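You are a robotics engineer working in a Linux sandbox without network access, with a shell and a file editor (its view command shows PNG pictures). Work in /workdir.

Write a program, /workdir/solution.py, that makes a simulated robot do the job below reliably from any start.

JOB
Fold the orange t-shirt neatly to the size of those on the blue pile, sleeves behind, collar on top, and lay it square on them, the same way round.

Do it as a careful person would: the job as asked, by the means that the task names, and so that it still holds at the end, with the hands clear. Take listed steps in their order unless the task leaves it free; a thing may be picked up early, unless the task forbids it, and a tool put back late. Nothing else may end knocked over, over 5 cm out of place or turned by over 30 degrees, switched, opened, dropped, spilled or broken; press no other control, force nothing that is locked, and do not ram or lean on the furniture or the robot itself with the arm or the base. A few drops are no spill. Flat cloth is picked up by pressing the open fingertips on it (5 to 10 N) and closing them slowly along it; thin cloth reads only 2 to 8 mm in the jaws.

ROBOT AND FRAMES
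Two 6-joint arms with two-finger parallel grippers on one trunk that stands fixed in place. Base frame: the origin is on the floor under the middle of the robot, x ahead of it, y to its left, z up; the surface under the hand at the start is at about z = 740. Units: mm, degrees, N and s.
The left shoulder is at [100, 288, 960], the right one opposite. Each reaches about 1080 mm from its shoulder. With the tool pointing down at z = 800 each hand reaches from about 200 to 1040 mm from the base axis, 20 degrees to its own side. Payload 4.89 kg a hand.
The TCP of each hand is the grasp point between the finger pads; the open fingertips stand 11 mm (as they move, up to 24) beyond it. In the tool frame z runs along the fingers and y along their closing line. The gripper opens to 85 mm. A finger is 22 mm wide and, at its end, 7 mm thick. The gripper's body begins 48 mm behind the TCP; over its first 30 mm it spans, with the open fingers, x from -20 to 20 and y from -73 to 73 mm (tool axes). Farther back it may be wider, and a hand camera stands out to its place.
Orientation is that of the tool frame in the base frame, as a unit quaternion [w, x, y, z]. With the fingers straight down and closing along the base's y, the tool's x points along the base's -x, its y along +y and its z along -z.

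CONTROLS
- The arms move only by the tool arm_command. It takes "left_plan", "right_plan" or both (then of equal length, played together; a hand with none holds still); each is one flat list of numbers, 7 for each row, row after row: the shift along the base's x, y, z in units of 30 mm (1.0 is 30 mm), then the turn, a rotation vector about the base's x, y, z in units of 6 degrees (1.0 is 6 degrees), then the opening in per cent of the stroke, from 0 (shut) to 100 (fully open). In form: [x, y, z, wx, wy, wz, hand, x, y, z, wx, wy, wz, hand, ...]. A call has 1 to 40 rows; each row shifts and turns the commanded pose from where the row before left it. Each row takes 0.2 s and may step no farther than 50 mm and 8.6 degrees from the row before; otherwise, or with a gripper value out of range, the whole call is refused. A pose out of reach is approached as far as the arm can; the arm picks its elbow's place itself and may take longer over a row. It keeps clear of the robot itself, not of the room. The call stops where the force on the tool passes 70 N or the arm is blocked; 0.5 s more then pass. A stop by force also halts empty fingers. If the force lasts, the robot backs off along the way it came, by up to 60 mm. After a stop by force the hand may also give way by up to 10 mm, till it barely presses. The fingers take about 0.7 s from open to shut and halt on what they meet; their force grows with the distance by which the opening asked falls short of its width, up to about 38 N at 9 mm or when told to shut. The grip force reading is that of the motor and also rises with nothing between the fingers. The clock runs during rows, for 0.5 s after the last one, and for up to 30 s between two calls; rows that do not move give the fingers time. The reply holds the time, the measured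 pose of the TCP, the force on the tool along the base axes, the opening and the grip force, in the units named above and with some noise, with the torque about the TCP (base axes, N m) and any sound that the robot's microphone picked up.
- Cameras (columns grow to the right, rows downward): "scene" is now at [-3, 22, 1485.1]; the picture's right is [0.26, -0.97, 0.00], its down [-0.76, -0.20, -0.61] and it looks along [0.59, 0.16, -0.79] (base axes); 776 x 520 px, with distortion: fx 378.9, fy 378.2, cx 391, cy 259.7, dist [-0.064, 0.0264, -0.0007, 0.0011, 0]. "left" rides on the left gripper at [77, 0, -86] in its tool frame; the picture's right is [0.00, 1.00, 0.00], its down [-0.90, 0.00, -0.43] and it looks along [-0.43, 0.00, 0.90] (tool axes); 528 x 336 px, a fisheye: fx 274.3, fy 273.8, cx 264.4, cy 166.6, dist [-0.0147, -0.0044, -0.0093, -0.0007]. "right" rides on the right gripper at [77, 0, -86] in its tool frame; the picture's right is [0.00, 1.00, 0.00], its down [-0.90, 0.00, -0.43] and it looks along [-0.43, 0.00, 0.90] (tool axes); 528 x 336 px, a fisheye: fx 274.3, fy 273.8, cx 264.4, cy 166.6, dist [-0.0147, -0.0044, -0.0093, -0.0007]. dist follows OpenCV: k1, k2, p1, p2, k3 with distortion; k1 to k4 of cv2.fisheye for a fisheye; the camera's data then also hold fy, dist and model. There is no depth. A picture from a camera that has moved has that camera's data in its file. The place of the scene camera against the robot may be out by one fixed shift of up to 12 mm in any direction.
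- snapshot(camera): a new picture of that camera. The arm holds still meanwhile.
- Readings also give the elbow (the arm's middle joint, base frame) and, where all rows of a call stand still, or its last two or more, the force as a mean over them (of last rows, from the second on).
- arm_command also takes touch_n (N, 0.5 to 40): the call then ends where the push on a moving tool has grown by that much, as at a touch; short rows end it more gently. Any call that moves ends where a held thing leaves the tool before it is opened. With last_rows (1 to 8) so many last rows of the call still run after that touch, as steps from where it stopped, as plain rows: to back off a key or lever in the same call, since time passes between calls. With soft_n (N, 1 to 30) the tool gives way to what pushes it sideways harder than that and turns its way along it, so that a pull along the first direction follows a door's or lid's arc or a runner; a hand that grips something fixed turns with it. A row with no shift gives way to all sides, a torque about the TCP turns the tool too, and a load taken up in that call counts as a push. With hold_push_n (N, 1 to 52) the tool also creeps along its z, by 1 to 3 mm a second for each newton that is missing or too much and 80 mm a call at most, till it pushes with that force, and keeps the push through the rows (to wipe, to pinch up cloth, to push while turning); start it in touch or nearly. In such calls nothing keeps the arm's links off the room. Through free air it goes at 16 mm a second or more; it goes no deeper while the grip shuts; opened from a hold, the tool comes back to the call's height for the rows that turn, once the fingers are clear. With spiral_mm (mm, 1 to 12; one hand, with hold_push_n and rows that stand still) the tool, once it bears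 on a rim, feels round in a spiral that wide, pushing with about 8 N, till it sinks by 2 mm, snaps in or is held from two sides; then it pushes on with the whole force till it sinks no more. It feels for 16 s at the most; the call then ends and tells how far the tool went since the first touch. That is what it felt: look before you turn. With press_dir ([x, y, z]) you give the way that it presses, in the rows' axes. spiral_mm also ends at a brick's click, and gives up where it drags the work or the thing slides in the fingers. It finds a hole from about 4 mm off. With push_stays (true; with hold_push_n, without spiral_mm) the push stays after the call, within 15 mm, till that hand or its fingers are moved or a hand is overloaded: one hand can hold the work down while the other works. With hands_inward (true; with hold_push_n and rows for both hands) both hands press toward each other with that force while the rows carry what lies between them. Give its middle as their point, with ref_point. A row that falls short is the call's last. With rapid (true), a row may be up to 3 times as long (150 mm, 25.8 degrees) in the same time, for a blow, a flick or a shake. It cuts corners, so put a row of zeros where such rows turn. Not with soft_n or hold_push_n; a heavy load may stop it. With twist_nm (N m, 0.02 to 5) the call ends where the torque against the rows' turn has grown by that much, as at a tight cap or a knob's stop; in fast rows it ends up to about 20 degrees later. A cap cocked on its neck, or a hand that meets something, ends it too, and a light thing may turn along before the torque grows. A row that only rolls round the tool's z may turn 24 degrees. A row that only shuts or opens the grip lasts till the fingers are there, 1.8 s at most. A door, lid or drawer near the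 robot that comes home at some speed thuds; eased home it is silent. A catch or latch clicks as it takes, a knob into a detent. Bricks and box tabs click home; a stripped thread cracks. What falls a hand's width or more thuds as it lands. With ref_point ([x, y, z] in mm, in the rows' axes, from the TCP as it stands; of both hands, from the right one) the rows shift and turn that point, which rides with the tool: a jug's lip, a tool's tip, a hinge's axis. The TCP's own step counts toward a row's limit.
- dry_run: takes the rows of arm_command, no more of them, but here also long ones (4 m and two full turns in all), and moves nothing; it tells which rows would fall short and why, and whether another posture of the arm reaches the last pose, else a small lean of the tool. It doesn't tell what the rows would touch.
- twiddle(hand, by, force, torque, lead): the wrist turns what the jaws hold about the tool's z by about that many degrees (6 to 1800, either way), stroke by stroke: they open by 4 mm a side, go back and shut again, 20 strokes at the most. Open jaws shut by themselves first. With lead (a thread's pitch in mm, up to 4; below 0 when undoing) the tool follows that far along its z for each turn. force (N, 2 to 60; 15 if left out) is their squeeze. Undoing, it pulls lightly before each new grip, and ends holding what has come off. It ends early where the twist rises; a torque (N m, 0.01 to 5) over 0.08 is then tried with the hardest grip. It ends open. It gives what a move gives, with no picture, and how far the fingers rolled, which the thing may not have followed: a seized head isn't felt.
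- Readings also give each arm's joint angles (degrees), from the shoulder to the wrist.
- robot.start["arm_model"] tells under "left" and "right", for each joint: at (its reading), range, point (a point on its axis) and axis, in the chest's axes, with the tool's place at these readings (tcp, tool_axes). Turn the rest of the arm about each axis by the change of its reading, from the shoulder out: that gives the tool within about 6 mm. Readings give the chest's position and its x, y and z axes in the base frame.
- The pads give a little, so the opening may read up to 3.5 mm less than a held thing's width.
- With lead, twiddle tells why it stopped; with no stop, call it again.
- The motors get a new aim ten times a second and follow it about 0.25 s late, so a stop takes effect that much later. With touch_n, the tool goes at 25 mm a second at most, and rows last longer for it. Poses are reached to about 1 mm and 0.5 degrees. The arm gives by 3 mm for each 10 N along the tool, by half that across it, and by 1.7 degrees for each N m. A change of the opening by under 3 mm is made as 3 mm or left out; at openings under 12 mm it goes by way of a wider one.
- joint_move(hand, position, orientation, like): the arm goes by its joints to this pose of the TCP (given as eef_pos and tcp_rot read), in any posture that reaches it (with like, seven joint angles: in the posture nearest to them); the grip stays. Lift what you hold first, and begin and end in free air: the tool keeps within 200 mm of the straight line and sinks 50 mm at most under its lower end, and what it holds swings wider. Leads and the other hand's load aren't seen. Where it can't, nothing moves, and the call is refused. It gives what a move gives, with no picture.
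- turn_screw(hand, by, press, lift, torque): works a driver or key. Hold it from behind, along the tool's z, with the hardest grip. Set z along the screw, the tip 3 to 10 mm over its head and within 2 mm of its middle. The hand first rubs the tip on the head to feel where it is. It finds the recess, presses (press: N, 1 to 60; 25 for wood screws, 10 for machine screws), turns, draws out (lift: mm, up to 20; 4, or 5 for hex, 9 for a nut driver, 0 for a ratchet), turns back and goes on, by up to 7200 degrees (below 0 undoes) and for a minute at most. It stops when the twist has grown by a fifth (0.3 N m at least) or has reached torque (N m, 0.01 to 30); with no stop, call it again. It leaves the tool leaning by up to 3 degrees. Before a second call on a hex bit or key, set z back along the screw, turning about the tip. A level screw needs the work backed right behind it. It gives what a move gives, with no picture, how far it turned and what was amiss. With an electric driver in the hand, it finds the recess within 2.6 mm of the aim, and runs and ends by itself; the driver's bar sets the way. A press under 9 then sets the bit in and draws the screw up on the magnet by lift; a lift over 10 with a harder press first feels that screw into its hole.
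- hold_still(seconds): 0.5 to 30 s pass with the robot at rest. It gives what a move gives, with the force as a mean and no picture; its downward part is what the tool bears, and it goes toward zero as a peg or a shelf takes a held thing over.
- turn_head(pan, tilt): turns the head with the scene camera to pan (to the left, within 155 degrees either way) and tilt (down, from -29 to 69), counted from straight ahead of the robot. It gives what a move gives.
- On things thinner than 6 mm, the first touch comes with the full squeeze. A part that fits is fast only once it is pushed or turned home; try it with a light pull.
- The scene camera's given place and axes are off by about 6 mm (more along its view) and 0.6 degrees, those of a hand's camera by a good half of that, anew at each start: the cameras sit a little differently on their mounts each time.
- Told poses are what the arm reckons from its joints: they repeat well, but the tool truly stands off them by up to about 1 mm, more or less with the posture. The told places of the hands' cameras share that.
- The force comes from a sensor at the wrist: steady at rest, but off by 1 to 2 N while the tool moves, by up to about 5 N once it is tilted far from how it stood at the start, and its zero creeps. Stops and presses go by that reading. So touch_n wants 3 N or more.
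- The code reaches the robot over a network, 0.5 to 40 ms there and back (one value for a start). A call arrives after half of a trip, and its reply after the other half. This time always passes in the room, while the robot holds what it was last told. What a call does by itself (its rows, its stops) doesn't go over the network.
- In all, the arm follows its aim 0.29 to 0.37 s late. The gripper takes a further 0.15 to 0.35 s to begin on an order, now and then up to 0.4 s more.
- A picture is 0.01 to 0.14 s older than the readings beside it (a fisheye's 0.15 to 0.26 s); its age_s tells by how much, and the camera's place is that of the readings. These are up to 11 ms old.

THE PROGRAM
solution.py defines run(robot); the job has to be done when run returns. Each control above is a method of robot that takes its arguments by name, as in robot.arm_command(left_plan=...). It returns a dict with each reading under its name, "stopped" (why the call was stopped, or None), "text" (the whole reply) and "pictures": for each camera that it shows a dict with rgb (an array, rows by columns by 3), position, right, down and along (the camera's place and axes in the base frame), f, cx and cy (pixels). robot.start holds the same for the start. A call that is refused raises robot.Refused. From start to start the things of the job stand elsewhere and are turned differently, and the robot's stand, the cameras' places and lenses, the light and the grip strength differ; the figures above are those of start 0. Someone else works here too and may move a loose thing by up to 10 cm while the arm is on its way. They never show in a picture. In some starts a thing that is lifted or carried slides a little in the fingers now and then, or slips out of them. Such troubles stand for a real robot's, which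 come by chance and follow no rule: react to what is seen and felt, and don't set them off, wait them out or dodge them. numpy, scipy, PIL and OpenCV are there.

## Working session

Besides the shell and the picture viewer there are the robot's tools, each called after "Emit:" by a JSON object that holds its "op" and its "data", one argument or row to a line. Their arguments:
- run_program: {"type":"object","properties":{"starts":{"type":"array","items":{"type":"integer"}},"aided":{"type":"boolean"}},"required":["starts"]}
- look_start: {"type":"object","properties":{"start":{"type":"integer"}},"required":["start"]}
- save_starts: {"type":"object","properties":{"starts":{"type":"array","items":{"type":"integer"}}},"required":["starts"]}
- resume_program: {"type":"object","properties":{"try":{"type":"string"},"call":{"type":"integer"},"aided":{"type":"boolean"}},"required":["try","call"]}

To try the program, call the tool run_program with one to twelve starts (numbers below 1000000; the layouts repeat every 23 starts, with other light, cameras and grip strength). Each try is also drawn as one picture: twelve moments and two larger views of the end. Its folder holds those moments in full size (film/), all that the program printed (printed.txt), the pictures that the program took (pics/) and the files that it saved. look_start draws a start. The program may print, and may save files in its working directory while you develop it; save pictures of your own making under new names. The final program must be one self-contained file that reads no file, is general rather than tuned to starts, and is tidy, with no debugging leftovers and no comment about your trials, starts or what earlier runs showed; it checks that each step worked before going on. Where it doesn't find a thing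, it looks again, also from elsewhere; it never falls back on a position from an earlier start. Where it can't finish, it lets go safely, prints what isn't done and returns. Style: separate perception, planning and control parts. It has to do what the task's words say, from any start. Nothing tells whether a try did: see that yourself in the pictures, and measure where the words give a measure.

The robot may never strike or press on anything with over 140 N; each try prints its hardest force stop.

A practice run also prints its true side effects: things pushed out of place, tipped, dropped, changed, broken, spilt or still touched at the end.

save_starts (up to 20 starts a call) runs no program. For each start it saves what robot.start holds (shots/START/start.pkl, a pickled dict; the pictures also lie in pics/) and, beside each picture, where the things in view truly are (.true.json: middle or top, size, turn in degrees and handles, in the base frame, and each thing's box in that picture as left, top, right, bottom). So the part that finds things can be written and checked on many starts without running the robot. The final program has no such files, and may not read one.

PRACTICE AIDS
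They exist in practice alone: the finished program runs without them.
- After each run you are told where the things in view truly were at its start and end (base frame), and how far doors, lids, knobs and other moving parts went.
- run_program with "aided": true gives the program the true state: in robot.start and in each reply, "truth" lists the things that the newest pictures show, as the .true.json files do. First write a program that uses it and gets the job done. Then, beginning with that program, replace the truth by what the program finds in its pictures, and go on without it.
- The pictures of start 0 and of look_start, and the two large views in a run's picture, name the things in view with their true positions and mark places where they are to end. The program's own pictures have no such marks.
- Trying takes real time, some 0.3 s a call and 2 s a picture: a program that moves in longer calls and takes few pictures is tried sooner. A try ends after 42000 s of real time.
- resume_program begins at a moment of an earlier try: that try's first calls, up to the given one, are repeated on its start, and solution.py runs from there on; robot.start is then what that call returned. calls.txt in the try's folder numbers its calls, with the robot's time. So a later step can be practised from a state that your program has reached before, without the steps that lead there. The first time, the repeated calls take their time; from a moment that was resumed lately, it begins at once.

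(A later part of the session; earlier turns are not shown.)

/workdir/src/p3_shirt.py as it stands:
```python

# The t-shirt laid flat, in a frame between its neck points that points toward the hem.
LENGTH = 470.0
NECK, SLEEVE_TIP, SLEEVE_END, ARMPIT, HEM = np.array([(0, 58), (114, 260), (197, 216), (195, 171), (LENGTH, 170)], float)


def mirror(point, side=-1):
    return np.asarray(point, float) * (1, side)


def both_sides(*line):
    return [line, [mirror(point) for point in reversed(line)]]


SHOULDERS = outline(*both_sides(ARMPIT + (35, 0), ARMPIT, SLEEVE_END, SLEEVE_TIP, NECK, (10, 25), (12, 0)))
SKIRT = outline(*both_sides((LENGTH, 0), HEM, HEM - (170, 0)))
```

```bash
cd /workdir; ls; ls src runs; cat mk.sh; wc -l src/*.py
```

```text
mk.sh
pics
runs
shots
solution.py
src
start0
tools
view
runs:
003_start0
004_start14
004_start15
005_start14
005_start15
006_start13
006_start5
007_start13
007_start5
008_start5
009_start5
010_start5
011_start5
012_start5
013_start100
013_start101
013_start102
013_start103
013_start92
013_start93
013_start94
013_start95
013_start96
013_start97
013_start98
013_start99
014_start104
014_start105
014_start106
014_start107
014_start108
014_start109
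014_start110
014_start111
014_start112
014_start113
014_start114
015_start5

src:
e1.py
e2.py
e3.py
e3lib.py
e4.py
e5.py
exp_base.py
p0_head.py
p1_see.py
p2_kin.py
p3_shirt.py
p5_act.py
r1.py
r2.py
r3.py
r4.py
r5.py
r6.py
s1.py
x_lib.py
x_lib2.py
x_log.py
cd /workdir/src; cat p0_head.py p1_see.py p2_kin.py p3_shirt.py p5_act.py x_log.py x_lib.py $1.py > ../solution.py
   13 src/e1.py
   88 src/e2.py
   49 src/e3.py
   77 src/e3lib.py
   66 src/e4.py
   72 src/e5.py
  115 src/exp_base.py
   57 src/p0_head.py
  139 src/p1_see.py
   77 src/p2_kin.py
   17 src/p3_shirt.py
   72 src/p5_act.py
   38 src/r1.py
   54 src/r2.py
   68 src/r3.py
   53 src/r4.py
   62 src/r5.py
   11 src/r6.py
    8 src/s1.py
  111 src/x_lib.py
   45 src/x_lib2.py
   23 src/x_log.py
 1315 total
```

```bash
cd /workdir; cat src/p0_head.py src/p1_see.py src/p2_kin.py src/p3_shirt.py src/p5_act.py
```

```text
import time

import cv2
import numpy as np
from scipy.spatial.transform import Rotation

HANDS = ("left", "right")
SIDE = {"left": 1, "right": -1}
OTHER = {"left": "right", "right": "left"}
TABLE_Z = 740.0
TIP = 23.0  # from the TCP to the ends of the nearly shut fingers


def unit(v):
    v = np.asarray(v, float)
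    return v / max(np.linalg.norm(v), 1e-9)


def heading(degrees):
    return np.array([np.cos(np.radians(degrees)), np.sin(np.radians(degrees))])


def angle(v):
    return float(np.degrees(np.arctan2(v[1], v[0])))


def wrap(degrees):
    return (degrees + 180) % 360 - 180


def distance(a, b):
    return float(np.linalg.norm(np.asarray(a)[:2] - np.asarray(b)[:2]))


def above(xy, height):
    return np.array([xy[0], xy[1], TABLE_Z + height], float)


class Frame:
    """A place and a direction in the table's plane; local points are (along, to the left)."""

    def __init__(self, origin, turn):
        self.origin, self.turn = np.array(origin[:2], float), float(turn)
        self.axes = np.array([heading(turn), heading(turn + 90)])

    def place(self, local):
        return self.origin + np.asarray(local, float) @ self.axes

    def direction(self, local):
        return np.asarray(local, float) @ self.axes

    def local(self, point):
        return (np.asarray(point, float)[..., :2] - self.origin) @ self.axes.T

    def moved(self, along=0.0, left=0.0, turn=0.0):
        return Frame(self.place((along, left)), self.turn + turn)


def project(camera, points):
    """Pixels of points in the base frame, and their distances from the lens."""
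    d = np.asarray(points, float) - camera["position"]
    x, y, z = d @ camera["right"], d @ camera["down"], d @ camera["along"]
    k = camera["dist"]
    if camera["model"] == "fisheye":
        r = np.maximum(np.hypot(x, y), 1e-9)
        t = np.arctan2(r, z)
        bent = t * np.polyval([k[3], k[2], k[1], k[0], 1], t * t)
        u, v, seen = x * bent / r, y * bent / r, t < 1.02
    else:
        a, b = x / np.maximum(z, 1e-6), y / np.maximum(z, 1e-6)
        r2 = np.minimum(a * a + b * b, 9)
        gain = np.polyval([k[4], k[1], k[0], 1], r2)
        u = a * gain + 2 * k[2] * a * b + k[3] * (r2 + 2 * a * a)
        v = b * gain + k[2] * (r2 + 2 * b * b) + 2 * k[3] * a * b
        seen = r2 < 3
    pixels = np.stack([u * camera["f"] + camera["cx"], v * camera["fy"] + camera["cy"]], -1)
    pixels[~seen] = -1000
    return pixels.astype(np.float32), np.linalg.norm(d, axis=-1)


def hidden(camera, points):
    """Which points lie behind a part of the robot (camera["bodies"]: rods with radii)."""
    rays = points - camera["position"]
    rays /= np.linalg.norm(rays, axis=-1, keepdims=True)
    covered = np.zeros(points.shape[:-1], bool)
    for a, b, radius in camera["bodies"]:
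        steps = int(np.linalg.norm(b - a) / (0.6 * radius)) + 2
        for ball in np.linspace(a, b, steps) - camera["position"]:
            if ball @ ball > (1.1 * radius) ** 2:
                covered |= rays @ ball > np.sqrt(ball @ ball - radius ** 2)
    return covered


def orange(rgb, white):
    """Per pixel: +1 for orange cloth, -1 for anything else, and how far that can be trusted."""
    r, g, _ = np.moveaxis(rgb / white * 255, -1, 0)
    needed = np.interp(r, [0, 215, 245], [3, 44, 22])
    vote = np.clip((r - g - needed) / (0.4 * needed + 2), -1, 1)
    trust = np.interp(g, [225, 245], [1, 0.02]) * np.interp(r, [12, 30], [0.05, 1])
    return vote, trust


def white_level(rgb):
    """The colour at which this camera saturates."""
    pixels = rgb.reshape(-1, 3)[::5].astype(np.float32)
    bright = pixels[pixels.sum(1) >= np.percentile(pixels.sum(1), 98)].mean(0)
    return bright if bright.min() > 205 else np.full(3, max(bright.max(), 235), np.float32)


class TopView:
    """What several pictures show of a level plane, as a map from +1 (yes) over 0 (not seen) to -1 (no)."""

    def __init__(self, pictures, bounds, judge=orange, height=2.0, cell=2.0):
        self.corner, self.cell = np.array([bounds[0], bounds[2]], float), cell
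        x, y = np.meshgrid(np.arange(bounds[0], bounds[1], cell), np.arange(bounds[2], bounds[3], cell), indexing="ij")
        self.xy = np.stack([x, y], -1)
        points = np.stack([x, y, np.full_like(x, TABLE_Z + height)], -1)
        self.layers = [self._layer(camera, points, judge) for camera in pictures]
        total = sum(weight for _, _, weight in self.layers)
        self.map = (sum(vote * weight for _, vote, weight in self.layers) / (total + 0.02)).astype(np.float32)

    @staticmethod
    def _layer(camera, points, judge):
        pixels, reach = project(camera, points)
        smooth = cv2.GaussianBlur(camera["rgb"].astype(np.float32), (0, 0), 0.7)
        colours = cv2.remap(smooth, pixels, None, cv2.INTER_LINEAR)
        rows, columns = smooth.shape[:2]
        inside = (pixels > 2).all(-1) & (pixels[..., 0] < columns - 3) & (pixels[..., 1] < rows - 3)
        covered = cv2.resize(hidden(camera, points[::3, ::3]).astype(np.float32), inside.shape[::-1]) > 0.01
        vote, trust = judge(colours, white_level(camera["rgb"]))
        return colours, vote, trust * (inside & ~covered) * (550 / reach) ** 6

    def at(self, points):
        cells = ((np.asarray(points) - self.corner) / self.cell).astype(np.float32)
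        flat = cells.reshape(-1, 2)[:, ::-1]
        flat = np.resize(flat, (len(flat) // 1000 + 1, 1000, 2))
        values = cv2.remap(self.map, flat, None, cv2.INTER_LINEAR)
        return values.ravel()[:cells.size // 2].reshape(cells.shape[:-1])

    def blob(self, near=None):
        """The points of the largest patch, or of a large one nearest to a place."""
        mask = cv2.morphologyEx((self.map > 0.1).astype(np.uint8), cv2.MORPH_OPEN, np.ones((3, 3), np.uint8))
        joined = cv2.morphologyEx(mask, cv2.MORPH_CLOSE, np.ones((9, 9), np.uint8))
        count, labels, stats, _ = cv2.connectedComponentsWithStats(joined)
        if count < 2:
            return np.zeros((0, 2))
        areas = stats[1:, cv2.CC_STAT_AREA]
        patches = [self.xy[labels == i + 1] for i in np.argsort(-areas) if areas[i] > 0.2 * areas.max()]
        if near is None:
            return patches[0]
        return min(patches, key=lambda patch: np.linalg.norm(patch - near, axis=1).min())

    def edges(self, points, normals, span):
        """How far along each normal the map steps from yes to no, and how clearly (0 to 1)."""
        offsets = np.arange(-span - 6, span + 7.0)
        profile = self.at(points[:, None] + normals[:, None] * offsets[:, None])
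        kernel = np.array([[1] * 6 + [0] + [-1] * 6], np.float32) / 12
        step = cv2.filter2D(profile, -1, kernel)[:, 6:-6]
        best = np.argmax(step - 0.1 * np.abs(offsets[6:-6]) / span, axis=1)
        return offsets[6:-6][best], step[np.arange(len(best)), best]


def outline(*lines, spacing=8.0):
    """Points and outward normals along lines that have the cloth on their left."""
    points, normals = [], []
    for line in lines:
        for a, b in zip(np.array(line[:-1], float), np.array(line[1:], float)):
            count = max(1, round(distance(a, b) / spacing))
            points += [a + (b - a) * (i + 0.5) / count for i in range(count)]
            normals += [unit([b[1] - a[1], a[0] - b[0]])] * count
    return np.array(points), np.array(normals)


def fit_outline(view, shape, guess, shift=60.0, turn=15.0):
    """The frame near a guess in which an outline matches the view, and how well (1 at best)."""
    points, normals = shape
    middle = points.mean(0)
    steps = np.arange(-shift, shift + 1, 7.0)
    shifts = np.stack(np.meshgrid(steps, steps), -1).reshape(-1, 1, 2)
    best = -np.inf
    for extra in np.arange(-turn, turn + 0.1, 2.5):
        frame = Frame(guess.place(middle), guess.turn + extra).moved(*-middle)
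        p, n = frame.place(points[::2]), frame.direction(normals[::2])
        score = (view.at(p - 8 * n + shifts) - view.at(p + 8 * n + shifts)).mean(1)
        score -= 0.1 * np.linalg.norm(shifts[:, 0], axis=1) / 100
        if score.max() > best:
            best, found = score.max(), Frame(frame.origin + shifts[score.argmax(), 0], frame.turn)
    arms = points - middle
    slopes = np.column_stack([normals, (arms[:, 0] * normals[:, 1] - arms[:, 1] * normals[:, 0]) / 100])
    for span in (14, 12, 10, 10):
        offsets, clear = view.edges(found.place(points), found.direction(normals), span)
        weights = np.clip(clear - 0.4, 0, 1) / (1 + (offsets / (0.4 * span)) ** 2)
        along, left, twist = np.linalg.solve(slopes.T * weights @ slopes + 0.3 * np.eye(3), slopes.T * weights @ offsets)
        found = found.moved(*(middle + (along, left)), np.degrees(twist / 100)).moved(*-middle)
    return found, float(np.clip(clear, 0, 1).mean())


def shoulder(hand):
    return np.array([60.0, 420.0 * SIDE[hand], 960.0])


def tool_down(yaw=0.0, lean=(0.0, 0.0)):
    """Fingers down. At yaw 0 they close along y, the camera toward the robot; they point along lean (degrees)."""
    return (Rotation.from_rotvec([lean[1], -lean[0], 0], degrees=True)
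            * Rotation.from_euler("z", yaw, degrees=True) * Rotation.from_quat([0, 1, 0, 0]))


class Posture:
    """Where an arm's links stand, elbow up, with its fingertips at tip."""

    def __init__(self, hand, tip, rotation):
        self.tip, self.axes = np.asarray(tip, float), rotation.as_matrix()
        base, forward = shoulder(hand), self.axes[:, 2]
        self.wrist = self.tip - (242 + TIP) * forward
        reach = self.wrist - base
        swing = angle(reach) + SIDE[hand] * np.degrees(np.arcsin(min(134 / np.hypot(*reach[:2]), 1)))
        out, across = np.append(heading(swing), 0), np.append(heading(swing + 90), 0)
        link = np.cross(forward, across)
        self.bend = np.linalg.norm(link)
        link /= max(self.bend, 1e-6)
        self.roll = np.degrees(np.arctan2(-link @ self.axes[:, 1], -link @ self.axes[:, 0]))
        self.knuckle = self.wrist - 100 * link
        ahead, up = (self.knuckle - base) @ out, self.knuckle[2] - base[2]
        self.stretch = np.hypot(ahead, up)
        rise = np.arctan2(up, ahead) + np.arccos(np.clip(
            (425 ** 2 + self.stretch ** 2 - 392 ** 2) / (850 * self.stretch), -1, 1))
        self.elbow = base + 425 * (np.cos(rise) * out + [0, 0, np.sin(rise)])
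        self.forearm_end = base + ahead * out + [0, 0, up]
        self.base, self.inward = base, -SIDE[hand] * across

    def rods(self, width=30.0):
        """The arm and its gripper as rods (end, end, radius)."""
        def tool(x, y, z):
            return self.tip + self.axes @ [x, y, z - TIP]
        rods = [(self.base + 138 * self.inward, self.elbow + 138 * self.inward, 70), (self.elbow + 138 * self.inward, self.elbow, 75),
                (self.elbow, self.forearm_end, 52), (self.forearm_end, self.knuckle, 55), (self.knuckle, self.wrist, 55),
                (self.wrist, tool(0, 0, -140), 50), (tool(0, 0, -140), tool(0, 0, -75), 40), (tool(60, 0, -105), tool(85, 0, -100), 30)]
        for side in (1, -1):
            pad = side * (width / 2 + 5)
            rods += [(tool(0, pad, TIP - 10 - width / 8), tool(0, pad, -20), 14), (tool(0, pad + 8 * side, -25), tool(0, 55 * side, -65), 22)]
        return rods


class Pose:
    """Fingertips' place, yaw and lean of the tool, and the opening in mm (None: as it is)."""

    def __init__(self, tip, yaw, lean=(0.0, 0.0), opening=None):
        self.tip, self.yaw, self.lean, self.opening = np.array(tip, float), float(yaw), np.array(lean, float), opening

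    def rotation(self):
        return tool_down(self.yaw, self.lean)

    def but(self, shift=(0, 0, 0), **changes):
        return Pose(**{**vars(self), "tip": self.tip + shift, **changes})


def bearing(hand, xy):
    """The yaw at which the wrist is in the middle of its range there."""
    return angle(np.asarray(xy)[:2] - shoulder(hand)[:2]) + 12 * SIDE[hand]


def within_reach(hand, pose, along=None, stretch=790):
    """The pose, leant outward (or only along a given line) as far as the arm needs to get there."""
    outward = heading(bearing(hand, pose.tip))
    way, most = (outward, 100) if along is None else (along * np.sign(along @ outward + 1e-9), 50)
    for more in range(0, most, 3):
        leant = pose.but(lean=pose.lean + more * way)
        if Posture(hand, leant.tip, leant.rotation()).stretch < stretch:
            break
    while Posture(hand, leant.tip, leant.rotation()).stretch < 250 and leant.lean @ outward > 3:
        leant = leant.but(lean=leant.lean - 3 * outward)
    return leant


# The t-shirt laid flat, in a frame between its neck points that points toward the hem.
LENGTH = 470.0
NECK, SLEEVE_TIP, SLEEVE_END, ARMPIT, HEM = np.array([(0, 58), (114, 260), (197, 216), (195, 171), (LENGTH, 170)], float)


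def mirror(point, side=-1):
    return np.asarray(point, float) * (1, side)


def both_sides(*line):
    return [line, [mirror(point) for point in reversed(line)]]


SHOULDERS = outline(*both_sides(ARMPIT + (35, 0), ARMPIT, SLEEVE_END, SLEEVE_TIP, NECK, (10, 25), (12, 0)))
SKIRT = outline(*both_sides((LENGTH, 0), HEM, HEM - (170, 0)))


class Arms:
    """Moves both hands through poses and takes pictures."""

    def __init__(self, robot):
        self.robot, self.reading = robot, robot.start
        self.opening = {hand: self.width(hand) if self.width(hand) > 15 else 0.0 for hand in HANDS}

    def width(self, hand):
        return self.reading[hand + "_gripper_width"]

    def force(self, hand):
        return np.array(self.reading[hand + "_wrist_force"], float)

    def pose(self, hand):
        w, x, y, z = self.reading[hand + "_tcp_rot"]
        rotation = Rotation.from_quat([x, y, z, w])
        forward = rotation.apply([0, 0, 1])
        tip = np.array(self.reading[hand + "_eef_pos"], float) + TIP * forward
        lean = unit(forward[:2]) * np.degrees(np.arccos(np.clip(-forward[2], -1, 1)))
        yaw = (tool_down(0, lean).inv() * rotation).as_rotvec(degrees=True)[2]
        middle = bearing(hand, tip)
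        return Pose(tip, middle + wrap(-yaw - middle), lean)

    def move(self, paths, step=48.0, turn=8.0, settle=0):
        """Takes the hands through lists of poses, side by side; step and turn are the most for one row."""
        paths = {hand: path if isinstance(path, list) else [path] for hand, path in paths.items()}
        now = {hand: self.pose(hand) for hand in paths}
        rows = {hand: [] for hand in paths}
        for k in range(max(map(len, paths.values()))):
            goal = {hand: path[k] if k < len(path) and path[k] else now[hand] for hand, path in paths.items()}
            count = max(self._rows_needed(now[hand], goal[hand], step, turn) for hand in paths)
            for hand in paths:
                if goal[hand].opening is not None:
                    self.opening[hand] = goal[hand].opening
                rows[hand] += self._rows(now[hand], goal[hand], count, self.opening[hand])
            now = goal
        for hand in paths:
            rows[hand] += [[0.0] * 6 + rows[hand][-1][6:]] * settle
        for first in range(0, len(rows[hand]), 40):
            plans = {h + "_plan": np.ravel(rows[h][first:first + 40]).tolist() for h in rows}
            self.take(self.robot.arm_command(rapid=step > 48 or turn > 8, **plans))
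            if self.reading["stopped"]:
                break

    def take(self, reading):
        self.reading = reading

    @staticmethod
    def _rows_needed(a, b, step, turn):
        tilt = np.linalg.norm(b.lean - a.lean)
        way = np.linalg.norm(b.tip - a.tip) + TIP * np.radians(tilt)
        return int(max(1, np.ceil(way / step), np.ceil((abs(b.yaw - a.yaw) * (1 + tilt / 400) + tilt) / turn)))

    @staticmethod
    def _rows(a, b, count, opening):
        parts = np.linspace(0, 1, count + 1)
        turns = [tool_down(a.yaw + t * (b.yaw - a.yaw), a.lean + t * (b.lean - a.lean)) for t in parts]
        places = [a.tip + t * (b.tip - a.tip) - TIP * turn.apply([0, 0, 1]) for t, turn in zip(parts, turns)]
        return [[*((places[i + 1] - places[i]) / 30), *((turns[i + 1] * turns[i].inv()).as_rotvec(degrees=True) / 6),
                 min(100.0, opening / 0.85)] for i in range(count)]

    def pictures(self, *cameras):
        bodies = []
        for hand in HANDS:
            pose = self.pose(hand)
            bodies += Posture(hand, pose.tip, pose.rotation()).rods(self.width(hand))
        return [dict(self.snapshot(name), bodies=bodies, name=name) for name in cameras]

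    def snapshot(self, name):
        return self.robot.snapshot(camera=name)["pictures"][name]
```

```bash
cd /workdir; cat src/x_log.py src/x_lib.py src/e5.py
```

```text
import pickle
T0 = time.time()
class Logged(Arms):
    n = 0; tag = ''; log = []; truth = None
    def __init__(s, robot):
        Arms.__init__(s, robot); s.truth = robot.start.get('truth'); s.things = {}; s.keep()
    def keep(s):
        for t in (s.truth['things'] if isinstance(s.truth, dict) else s.truth) or []:
            if 'orange' in t['name']: s.things['shirt'] = t
            elif t['centre'][2] > 765: s.things['pile'] = t
    def take(s, r):
        s.reading = r; s.n += 1; s.truth = r.get('truth', s.truth); s.keep(); s.log.append({k: v for k, v in r.items() if k != 'pictures'})
        import inspect
        tag = [f.function for f in inspect.stack()[1:4] if f.function != 'move'][0]
        print(f"#{s.n} {tag} t{r['time_s']} W{time.time()-T0:.0f}", (r['stopped'] or '')[:90], *[f"| {s.pose(h).tip.round().astype(int).tolist()} F{r[h+'_wrist_force']} w{r[h+'_gripper_width']}".replace(', ', ',') for h in HANDS], flush=True)
    def snapshot(s, name):
        r = s.robot.snapshot(camera=name); s.n += 1; s.truth = r.get('truth', s.truth); s.keep(); s.log.append(dict(snap=name, truth=r.get('truth')))
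        pickle.dump(s.log, open('log.pkl', 'wb')); return r['pictures'][name]
    def rept(s):
        t = s.things.get('shirt')
        if t: print('     truth', str(np.array(t['own_corners']).astype(int).tolist()).replace(' ', ''), 'neck', t['neck'], 'top', t['top_z'], flush=True)


class Grip:
    def __init__(s, edge, out, bite=24., gap=7., end=None, margin=16., scoop=0., height=0., yaw=None):
        s.edge, s.out, s.bite, s.gap, s.end, s.margin, s.scoop, s.height, s.yaw = np.array(edge, float), unit(out), bite, gap, end, margin, scoop, height, yaw
    def centre(s): return s.edge - s.out * (s.bite - s.gap) / 2
    def pose(s, hand, height):
        mid = bearing(hand, s.edge) if s.yaw is None else s.yaw
        yaw = mid + (angle(s.out) + 90 - mid + 90) % 180 - 90
        return within_reach(hand, Pose(above(s.centre(), height), yaw, -s.out * s.scoop, s.bite + s.gap), heading(yaw), 803)
    def offset(s, view, p, n, span):
        o, c = view.edges(p + np.outer([-6, 0, 6], [n[1], -n[0]]), np.array([n] * 3), span)
        return float(np.median(o)) if np.median(c) > 0.55 else 0.
    def refine(s, view, span=22):
        e0 = s.edge.copy()
        for _ in range(2):
            s.edge = s.edge + s.out * s.offset(view, s.edge, s.out, span)
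            if s.end is not None: s.edge = s.edge + s.end * s.offset(view, s.edge - 0.8 * s.bite * s.out + s.margin * s.end, s.end, span)
        print('     refine', e0.round(), (s.edge - e0).round())
def around(p, r): return (p[0] - r, p[0] + r, p[1] - r, p[1] + r)
def tip_grip(pts, d, inset=17, opening=40):
    s = pts @ d; near = pts[s > s.max() - 45]; end = pts[s > s.max() - 8].mean(0); ax = unit(end - near.mean(0)); n = np.array([-ax[1], ax[0]])
    g = Grip(end - inset * ax + n * opening / 2, n, opening / 2, opening / 2); g.edge = end - inset * ax; g.tipdir = g.axis = ax; g.inset = inset
    return g
TWIST = {}
def pinch(A, grips, force=7., after=True, tries=2):
    R = {h: g.pose(h, 85) for h, g in grips.items()}
    A.move(R, 110, 22, settle=1)
    for (h, g), pic in zip(grips.items(), A.pictures(*grips)):
        v = TopView([pic], around(g.edge, 90), height=2 + g.height, cell=1.5)
        if hasattr(g, 'tipdir'):
            pts = v.blob(g.edge); pts = pts[np.linalg.norm(pts - g.edge, axis=1) < 55]
            if len(pts) > 50: e = tip_grip(pts, g.tipdir, g.inset).edge; print('     tip', g.edge.round(), (e - g.edge).round()); g.edge = e
        else: g.refine(v)
        if hasattr(g, 'axis'): TWIST[h] = R[h].yaw - angle(g.axis)
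    F0 = {h: A.force(h)[2] for h in grips}
    low = {h: 2.0 + g.height * 0.55 - (2 - tries) for h, g in grips.items()}
    A.move({h: [R[h].but(tip=above(g.centre(), low[h] + dz)) for dz in (45, 10, 0)] for h, g in grips.items()})
    print('     press', {h: round(A.force(h)[2] - F0[h], 1) for h in grips})
    A.move({h: A.pose(h).but((0, 0, float(np.clip((A.force(h)[2] - F0[h] - force) * 0.3, -2.5 - 0.2 * grips[h].height, 6))), opening=0.) for h in grips})
    A.move({h: A.pose(h) for h in grips}) if max(A.width(h) for h in grips) > 22 else None
    if after: A.pictures(*grips)
    missed = {h: g for h, g in grips.items() if A.width(h) < 0.6}
    if missed and not tries: stop(A, 'missed')
    if missed and tries:
        A.move({h: A.pose(h).but((0, 0, 60), opening=30.) for h in missed}, 60)
        for g in missed.values(): g.bite += 8 * (not hasattr(g, 'tipdir'))
        pinch(A, missed, force, after, tries - 1)
def stop(A, why):
    print('STOP', why)
    if type(A.robot).__name__ != 'Mock': raise SystemExit(why)
def with_axis(g, axis): g.axis = np.array(axis); return g
def yaw_for(A, h, axis):
    y = A.pose(h).yaw; return float(np.clip(y + wrap(TWIST[h] + angle(axis) - y), -140, 140))
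def look_pose(h, xy, height=380):
    return within_reach(h, Pose(above(np.array(xy) + (35, 0), height), 0, (-13, 0), 85.))
def look(A, c, hands=HANDS, spread=135, height=380, dx=0):
    A.move({h: look_pose(h, (c[0] + dx * SIDE[h], c[1] + SIDE[h] * spread * (len(hands) - 1)), height) for h in hands}, 110, 22, settle=1)
    pics = A.pictures(*hands); A.pictures('scene'); A.rept(); return pics
def release(A, away, brush=0., lift=110, then=None):
    A.move({h: [A.pose(h).but(opening=24.)] + [A.pose(h).but((*(a * f * max(brush, 8)), 0 if brush else 12 * f)) for f in ((.5, 1) if brush else (1,))]
            + [within_reach(h, A.pose(h).but((*(a * (brush + 12)), z))) for z in (45, lift)] for h, a in away.items()})
def pair(F, yaws, s, height, d, lean=(0, 0)):
    sg = np.sign(F.axes[1][1])
    return {h: within_reach(h, Pose(above(F.place((s, sg * SIDE[h] * d / 2)), height), yaws[h], lean)) for h in HANDS}
def zipp(ways): return {h: [w[h] for w in ways] for h in HANDS}
def hang(A, F, s, height, d, dstep, first=200):
    a, b = A.pose('left'), A.pose('right')
    yaws = {h: yaw_for(A, h, F.axes[1] * np.sign(F.axes[1][1]) * SIDE[h]) for h in HANDS}
    top = pair(F, yaws, s, height, d)
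    up = {h: within_reach(h, A.pose(h).but((*(0.3 * (top[h].tip - A.pose(h).tip)[:2]), first))) for h in HANDS}
    A.move(zipp([up, top]), 80, 16, settle=1)
    for i in range(7):
        n = unit(A.pose('left').tip - A.pose('right').tip); T = (A.force('right') - A.force('left')) @ n / 2
        if T > 1.2 or not dstep or min(A.width(h) for h in HANDS) < 0.6: break
        d += dstep; A.move(pair(F, yaws, s, height, d))
    if T > 3: d -= min(25, (T - 2) * 3)
    print('   held', round(d), 'T', round(T, 1)); A.pictures('scene'); A.rept()
    if min(A.width(h) for h in HANDS) < 0.6: stop(A, 'lost')
    return yaws, d
def lay(A, F, L, d, dstep):
    """F: where the hands end, and their way"""
    yaws, d = hang(A, F, -L - 50, L + 50, d, dstep)
    A.move(zipp([pair(F, yaws, s, z, d) for s, z in ((-L - 35, L - 5), (-0.45 * L, 0.33 * L), (-50, 28), (0, 14))]))
def fold_sleeve(A, h, S, side, g, tilt, zend, UF=104, brush=40):
    a = A.pose(h); e = S.local(g.edge - g.bite * g.out); out = S.axes @ g.out; out2 = S.direction(out * (1, -1))
    b = above(S.place((e[0], side * (2 * UF + 17) - e[1])), zend); r = distance(a.tip, b) / 2
    yaw = a.yaw + (angle(out2) - angle(g.out) + 90) % 180 - 90
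    path = []
    for t in np.linspace(0, np.pi, 7)[1:]:
        f = (1 - np.cos(t)) / 2
        path.append(within_reach(h, Pose(a.tip + (b - a.tip) * f + [0, 0, 0.62 * r * np.sin(t) + tilt / 9 * f], a.yaw + (yaw - a.yaw) * t / np.pi, a.lean * (1 - f) - out2 * tilt * t / np.pi), None, 770))
    A.move({h: path}, 60, 20); A.pictures(h)
    release(A, {h: out2}, brush)
def carry(A, K, half_w, length, pile, across_end, tilt=45, bite=30):
    """K: frame at the collar end of the face-down package"""
    grips = {}
    for h in HANDS:
        side = SIDE[h] * np.sign(K.axes[1][1]); o = K.axes[1] * side
        if across_end: grips[h] = Grip(K.place((length, side * (half_w - 24))), K.axes[0], bite, 14, o, 24, scoop=9, height=10, yaw=90 * -SIDE[h])
        else: grips[h] = Grip(K.place((length - 20, side * half_w)), o, bite + 4, 12, K.axes[0], 20, scoop=9, height=10)
        grips[h].axis = o
    pinch(A, grips)
    F = pile; d = distance(A.pose('left').tip, A.pose('right').tip) + (0 if across_end else -8)
    l = length - (bite if across_end else 20); s0 = -length / 2; end = s0 + l
    yaws, d = hang(A, F, s0 - 20, 41 + length + 30, d, 0, 130)
    A.pictures('left', 'right')
    ways = [pair(F, yaws, s, 41 + z, d, -F.axes[0] * tilt * f) for s, z, f in ((s0 - 5, l - 5, .2), (s0 + 0.4 * l, 0.68 * l, .5), (end - 35, 60, .9), (end + 4, 20, 1))]
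    A.move(zipp(ways), 40); A.pictures('scene'); A.rept()
    release(A, {h: F.axes[0] for h in HANDS}, 30 if across_end else 0)
def pile_frame(A):
    p = A.things['pile']; return Frame(p['centre'], p['yaw'] - 90)
def run(robot):
    try: job(robot)
    except SystemExit as e: print('ABORT', e)
def job(robot):
    A = Logged(robot); A.rept(); pile = pile_frame(A)
    X = pile.origin[0] < 650
    table, yc, x0 = ((355, 1150, -690, 690), 200, 400) if X else ((408, 1190, -750, 635), 100, 450)
    A.take(robot.turn_head(pan=4, tilt=45))
    c = np.array(A.things['shirt']['centre'][:2])
    A.move(dict(left=look_pose('left', c, 300), right=look_pose('right', pile.origin - (0, 60), 330)), 110, 22, settle=1)
    pics = A.pictures('left', 'right', 'scene')
    pts = TopView(pics[:1], table, height=6).blob(); far = pts[np.argmax(np.linalg.norm(pts - pts.mean(0), axis=1))]
    print('far', far, A.things['shirt']['own_corners'][3])
    A.move(dict(right=Pose((500, -520, 1080), 0)), 110, 22)
    pinch(A, dict(left=tip_grip(pts[np.linalg.norm(pts - far, axis=1) < 60], unit(far - pts.mean(0)))))
    a = A.pose('left'); xr = x0 + 190; ya, yb = yc - 200, yc + 330
    yaw = yaw_for(A, 'left', (0, 1))
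    def L(y, z): return within_reach('left', Pose(above((xr, y), z), yaw))
    A.move(dict(left=[a.but((0, 0, 250)), L(ya, 600)]), 80, 16, settle=1)
    A.move(dict(left=[L(ya + 15, 500), L(ya + 370, 130), L(yb, 20)], right=[None, None, look_pose('right', (xr, ya + 60), 330)]), 48, 16, settle=1)
    pts = TopView(A.pictures('right'), table, height=4).blob(); A.rept()
    pinch(A, dict(right=tip_grip(pts, np.array([0, -1.]))))
    F = Frame((x0 + 40, yc + 20), 180)
    lay(A, F, 320, max(430, distance(A.pose('left').tip, A.pose('right').tip) - 30), 25)
    s_, h_ = A.pose('left').tip[:2], A.pose('right').tip[:2]
    release(A, dict(right=unit([-1, -1])))
    v = TopView(look(A, F.place((-190, 60)), ['right'], height=400), table)
    S_, H_ = mirror(SLEEVE_TIP), HEM
    g = Frame((0, 0), angle(h_ - s_) - angle(H_ - S_)); g = Frame((s_ + h_) / 2 - g.place((S_ + H_) / 2), g.turn)
    shape = outline([ARMPIT, SLEEVE_END, SLEEVE_TIP, NECK, (12, 0), mirror(NECK), mirror((NECK + SLEEVE_TIP) / 2)])
    f, s = fit_outline(v, shape, g, 60, 20); print('diag', f.origin, f.turn, s)
    ax = f.direction(unit(SLEEVE_TIP - NECK)); out = np.array([-ax[1], ax[0]]); tip = f.place(SLEEVE_TIP)
    k = np.array(max(A.things['shirt']['own_corners'][2:], key=lambda c: distance(c, s_))[:2]); print('c2', tip, k)
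    if distance(k, tip) > 35: tip = k
    pinch(A, dict(right=with_axis(Grip(tip - 17 * ax, out, end=ax, margin=17), ax)))
    F = Frame((x0 + 380, yc + 10), 0)
    lay(A, F, 360, 440, 25)
    release(A, {h: unit([1, SIDE[h]]) for h in HANDS})
    v = TopView(look(A, F.place((-220, 0))), table)
    f, s = fit_outline(v, SKIRT, Frame(F.place((110, 0)), 180), 70, 15); print('skirt', f.origin, f.turn, s)
    if s < 0.35: stop(A, 'skirt')
    grips = {}
    for h in HANDS:
        side = -SIDE[h]; k = f.place(mirror(HEM, side)); o = f.axes[1] * side
        grips[h] = Grip(k - 17 * o, f.axes[0], end=o, margin=17, yaw=-90 * SIDE[h]) if X else Grip(k - 16 * f.axes[0], o, end=f.axes[0])
        grips[h].axis = o
    pinch(A, grips)
    F = Frame((x0, yc), 0); l = LENGTH - (24 if X else 16)
    yaws, d = hang(A, F, -50, LENGTH + 40, distance(A.pose('left').tip, A.pose('right').tip) - (6 if X else 18), 10)
    A.move(zipp([pair(F, yaws, s, z, d) for s, z in ((-30, l + 10), (150, 325), (325, 200))])); A.pictures('left', 'right', 'scene'); A.rept()
    A.move(zipp([pair(F, yaws, s, z, d, (-lean, 0)) for s, z, lean in ((255, 170, 0), (185, 150, 0 if X else 8), (125, 115, 0 if X else 16))]), settle=1)
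    v = TopView(A.pictures('left', 'right'), table); A.pictures('scene'); A.rept()
    S, s = fit_outline(v, outline(*both_sides(SLEEVE_TIP, NECK, (10, 25), (12, 0))), F, 50, 10); print('shoulders', S.origin, S.turn, s)
    if s < 0.35: S = F
    yaws = {h: y + S.turn for h, y in yaws.items()}; st = 2 * 238 + 20 - l
    A.move(zipp([pair(S, yaws, s, z, d) for s, z in ((st + 25, 55), (st, 14))]))
    release(A, {h: unit(-S.axes[0] + (0 if X else 2) * SIDE[h] * S.axes[1]) for h in HANDS})
    v = TopView(look(A, S.place((120, 0)), height=330), table)
    S, s = fit_outline(v, SHOULDERS, S, 30, 8); print('half', S.origin, S.turn, s)
    if s < 0.3: stop(A, 'half')
    grips = {}
    for h in HANDS:
        a, b = mirror(SLEEVE_TIP, SIDE[h]), mirror(SLEEVE_END, SIDE[h]); t = unit(b - a)
        grips[h] = Grip(S.place(a + (b - a) * (0.5 if X else 0.72)), S.direction(np.array([-t[1], t[0]]) * SIDE[h]))
    pinch(A, grips)
    fold_sleeve(A, 'left', S, 1, grips['left'], 0, 16)
    A.move(dict(left=look_pose('left', S.place((120, 270)), 330)), 110, 22, settle=1); A.pictures('left')
    fold_sleeve(A, 'right', S, -1, grips['right'], 45 if X else 0, 19, brush=40 if X else 0)
    v = TopView(look(A, S.place((120, 0)), height=280), table, height=10)
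    pts = S.local(v.blob()); lo, hi = np.percentile(pts, 1.5, axis=0), np.percentile(pts, 98.5, axis=0); print('package', lo, hi)
    carry(A, S, 106, 238, pile, X)
    look(A, pile.origin, ['right'], height=300)
```

```bash
cd /workdir; cat src/x_lib2.py src/r5.py src/s1.py src/r6.py
```

```text
def fold_side(A, h, S, side, g, material, UF, zend, brush=40, arc=0.62):
    a = A.pose(h); out = S.axes @ g.out; out2 = S.direction(out * (1, -1))
    b = above(S.place((material[0], side * (2 * UF + 17 - material[1]))), zend); r = distance(a.tip, b) / 2
    yaw = a.yaw + (angle(out2) - angle(g.out) + 90) % 180 - 90
    path = []
    for t in np.linspace(0, np.pi, 7)[1:]:
        f = (1 - np.cos(t)) / 2
        path.append(within_reach(h, Pose(a.tip + (b - a.tip) * f + [0, 0, arc * r * np.sin(t)], a.yaw + (yaw - a.yaw) * t / np.pi, a.lean * (1 - f)), None, 770))
    A.move({h: path}, 60, 20); A.pictures(h, 'scene')
    release(A, {h: out2}, brush)
def sides(A, S, table, UF=90, part=0.55):
    v = TopView(A.pictures('left', 'right'), table)
    S, s = fit_outline(v, SHOULDERS, S, 30, 8); print('half', S.origin, S.turn, s)
    grips = {}
    t = unit(SLEEVE_END - SLEEVE_TIP); n = np.array([-t[1], t[0]]); cuff = SLEEVE_TIP + (SLEEVE_END - SLEEVE_TIP) * part
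    for h in HANDS: grips[h] = Grip(S.place(mirror(cuff, SIDE[h])), S.direction(mirror(n, SIDE[h])))
    pinch(A, grips, after=False)
    fold_side(A, 'left', S, 1, grips['left'], cuff - 24 * n, UF, 16)
    A.move(dict(left=look_pose('left', S.place((120, 300)), 300)), 110, 22)
    fold_side(A, 'right', S, -1, grips['right'], cuff - 24 * n, UF, 22)
    pics = look(A, S.place((120, 0)), height=280)
    pts = S.local(TopView(pics, table, height=10).blob()); lo, hi = np.percentile(pts, 1.5, axis=0), np.percentile(pts, 98.5, axis=0); print('package', lo, hi)
    return S, lo, hi

def flip(A, S, lo, hi, F, base, tilt=60, bite=22, inset=20, want=2.0, zend=12, short=0., brush=35, first=41, pull=6, drop=0, swing=None, spread=18):
    mid = (lo[1] + hi[1]) / 2; half_w = (hi[1] - lo[1]) / 2; length = hi[0] - lo[0] + 6
    grips = {}
    for h in HANDS:
        side = SIDE[h] * np.sign(S.axes[1][1]); o = S.axes[1] * side
        grips[h] = with_axis(Grip(S.place((hi[0] + 3 - drop, mid + side * (half_w - inset))), S.axes[0], bite, 14, o, inset, scoop=9, height=8, yaw=90 * -SIDE[h]), o)
    pinch(A, grips)
    d = distance(A.pose('left').tip, A.pose('right').tip)
    l = length - bite - drop; s0 = -length / 2 + short; end = s0 + l
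    yaws = {h: yaw_for(A, h, F.axes[1] * np.sign(F.axes[1][1]) * SIDE[h]) for h in HANDS}
    S2 = Frame(S.place((hi[0], mid)), S.turn); y0 = {h: A.pose(h).yaw for h in HANDS}
    A.move(zipp([pair(S2, y0, -15, 30, d + 3), pair(S2, y0, -80, 160, d + .55 * spread), pair(S2, y0, -190, length + 30, d + .9 * spread), pair(F, yaws, s0 - 15, 41 + length + 20, d + spread)]), 70, 16, settle=1); d += spread
    print('   held', d); A.pictures('left', 'right', 'scene'); A.rept()
    ways = [pair(F, yaws, s, z, d, -F.axes[0] * tilt * f) for s, z, f in ((s0 - 3, first + l - 5, .2), (s0 + 0.4 * l, (first + base) / 2 + 0.68 * l, .5), (end - 35, base + 60, .9), (end - 5, base + zend + 5, 1), (end + pull, base + zend, 1))]
    A.move(zipp(ways), 40); A.pictures('left', 'right', 'scene'); A.rept()
    release(A, {h: F.axes[0] for h in HANDS}, brush)

def profile(A, h, F, s=0, dist=230):
    side = np.sign(F.axes[1][1]) * SIDE[h]; way = -F.axes[1] * side
    p = Pose(above(F.place((s, side * dist)), 70), angle(way), way * 48, 85.)
    A.move({h: [p.but((0, 0, 120)), p]}, 110, 22, settle=1); A.pictures(h); A.move({h: p.but((0, 0, 150))}, 110, 22)
def fold_side(A, h, S, side, g, material, UF, zend, brush=40, arc=0.62):
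    a = A.pose(h); out = S.axes @ g.out; out2 = S.direction(out * (1, -1))
    b = above(S.place((material[0], side * (2 * UF + 17 - material[1]))), zend); r = distance(a.tip, b) / 2
    yaw = a.yaw + (angle(out2) - angle(g.out) + 90) % 180 - 90
    path = []
    for t in np.linspace(0, np.pi, 7)[1:]:
        f = (1 - np.cos(t)) / 2
        path.append(within_reach(h, Pose(a.tip + (b - a.tip) * f + [0, 0, arc * r * np.sin(t)], a.yaw + (yaw - a.yaw) * t / np.pi, a.lean * (1 - f)), None, 770))
    A.move({h: path}, 60, 20); A.pictures(h, 'scene')
    release(A, {h: out2}, brush)
def sides(A, S, table, UF=90, part=0.55):
    v = TopView(A.pictures('left', 'right'), table)
    S, s = fit_outline(v, SHOULDERS, S, 30, 8); print('half', S.origin, S.turn, s)
    grips = {}
    t = unit(SLEEVE_END - SLEEVE_TIP); n = np.array([-t[1], t[0]]); cuff = SLEEVE_TIP + (SLEEVE_END - SLEEVE_TIP) * part
    for h in HANDS: grips[h] = Grip(S.place(mirror(cuff, SIDE[h])), S.direction(mirror(n, SIDE[h])))
    pinch(A, grips, after=False)
    fold_side(A, 'left', S, 1, grips['left'], cuff - 24 * n, UF, 16)
    A.move(dict(left=look_pose('left', S.place((120, 300)), 300)), 110, 22)
    fold_side(A, 'right', S, -1, grips['right'], cuff - 24 * n, UF, 22)
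    pics = look(A, S.place((120, 0)), height=280)
    pts = S.local(TopView(pics, table, height=10).blob()); lo, hi = np.percentile(pts, 1.5, axis=0), np.percentile(pts, 98.5, axis=0); print('package', lo, hi)
    return S, lo, hi

def flip(A, S, lo, hi, F, base, tilt=60, bite=22, inset=20, want=2.0, zend=12, short=0., brush=35, first=41, pull=6, drop=0, swing=None, spread=18):
    mid = (lo[1] + hi[1]) / 2; half_w = (hi[1] - lo[1]) / 2; length = hi[0] - lo[0] + 6
    grips = {}
    for h in HANDS:
        side = SIDE[h] * np.sign(S.axes[1][1]); o = S.axes[1] * side
        grips[h] = with_axis(Grip(S.place((hi[0] + 3 - drop, mid + side * (half_w - inset))), S.axes[0], bite, 14, o, inset, scoop=9, height=8, yaw=90 * -SIDE[h]), o)
    pinch(A, grips)
    d = distance(A.pose('left').tip, A.pose('right').tip)
    l = length - bite - drop; s0 = -length / 2 + short; end = s0 + l
    yaws = {h: yaw_for(A, h, F.axes[1] * np.sign(F.axes[1][1]) * SIDE[h]) for h in HANDS}
    S2 = Frame(S.place((hi[0], mid)), S.turn); y0 = {h: A.pose(h).yaw for h in HANDS}
    A.move(zipp([pair(S2, y0, -15, 30, d + 3), pair(S2, y0, -80, 160, d + .55 * spread), pair(S2, y0, -190, length + 30, d + .9 * spread), pair(F, yaws, s0 - 15, 41 + length + 20, d + spread)]), 70, 16, settle=1); d += spread
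    print('   held', d); A.pictures('left', 'right', 'scene'); A.rept()
    ways = [pair(F, yaws, s, z, d, -F.axes[0] * tilt * f) for s, z, f in ((s0 - 3, first + l - 5, .2), (s0 + 0.4 * l, (first + base) / 2 + 0.68 * l, .5), (end - 35, base + 60, .9), (end - 5, base + zend + 5, 1), (end + pull, base + zend, 1))]
    A.move(zipp(ways), 40); A.pictures('left', 'right', 'scene'); A.rept()
    release(A, {h: F.axes[0] for h in HANDS}, brush)

def profile(A, h, F, s=0, dist=230):
    side = np.sign(F.axes[1][1]) * SIDE[h]; way = -F.axes[1] * side
    p = Pose(above(F.place((s, side * dist)), 70), angle(way), way * 48, 85.)
    A.move({h: [p.but((0, 0, 120)), p]}, 110, 22, settle=1); A.pictures(h); A.move({h: p.but((0, 0, 150))}, 110, 22)

def slide(A, h, centre, way, by, lean):
    yaw = (angle(way) + 90) % 180 - 90
    def at(s, z): return within_reach(h, Pose(above(centre + way * (s - 122 - 10), z - 12), yaw, way * lean, 85.))
    A.move({h: [at(-30, 160)]}, 110, 22); A.move({h: [at(-30, 40), at(-25, 6 + lean / 6)]}); A.pictures(h)
    A.move({h: [at(by, 6 + lean / 6)]}, 18); A.pictures(h); print('   pile', A.things['pile']['centre'], A.things['pile']['yaw'])
    A.move({h: [at(by - 25, 12), at(by - 40, 160)]}, 60)
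def run(robot):
    A = Logged(robot); table = (355, 1150, -690, 690); pile = Frame((562, -233), -195)
    S, lo, hi = sides(A, Frame((365, 155), 2), table)
    slide(A, 'right', pile.origin, pile.axes[0], 40, 0)
    look(A, pile.place((40, 0)), ['right'], height=300); pile = pile_frame(A); print('pile', pile.origin, pile.turn)
    flip(A, S, lo, hi, pile, 41, tilt=0, short=-14, pull=20, brush=30, zend=10)
    A.move(dict(left=Pose((600, 250, 1000), 0)), 110, 22)
    look(A, pile.origin, ['right'], height=300); profile(A, 'left', pile, 0)
    slide(A, 'right', pile.origin, -pile.axes[0], 170, 22)
    look(A, pile.place((-170, 0)), ['right'], height=300)
def run(robot):
    A = Logged(robot); A.rept(); pile = pile_frame(A); c = np.array(A.things['shirt']['centre'][:2])
    A.take(robot.turn_head(pan=0, tilt=45))
    A.move({h: look_pose(h, (620, 330 * SIDE[h]), 420) for h in HANDS}, 110, 22, settle=1)
    A.pictures('left', 'right', 'scene')
    h = 'left' if c[1] > pile.origin[1] else 'right'
    A.move({h: look_pose(h, c + (0, 30 * SIDE[h]), 300), OTHER[h]: look_pose(OTHER[h], pile.origin - (0, 20 * SIDE[h]), 300)}, 110, 22, settle=1)
    A.pictures('left', 'right')
def shake(A, v, n=5):
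    P = {h: A.pose(h) for h in HANDS}; v = np.array(v, float)
    A.move({h: [P[h].but(v * (-1) ** k) for k in range(n)] + [P[h]] for h in HANDS}, 149, 22, settle=2)
    A.pictures('scene'); A.rept()
def run(robot):
    A = Logged(robot); A.rept()
    A.move({h: A.pose(h).but((60, -8 * SIDE[h], 30)) for h in HANDS})
    shake(A, (60, 0, 0)); shake(A, (0, 0, 70))
    P = {h: A.pose(h) for h in HANDS}
    A.move({h: [P[h].but((140, 0, 30)), P[h].but((270, 0, 60)), P[h].but((140, 0, 30)), P[h]] for h in HANDS}, 149, 22, settle=3)
    A.pictures('scene'); A.rept()
```

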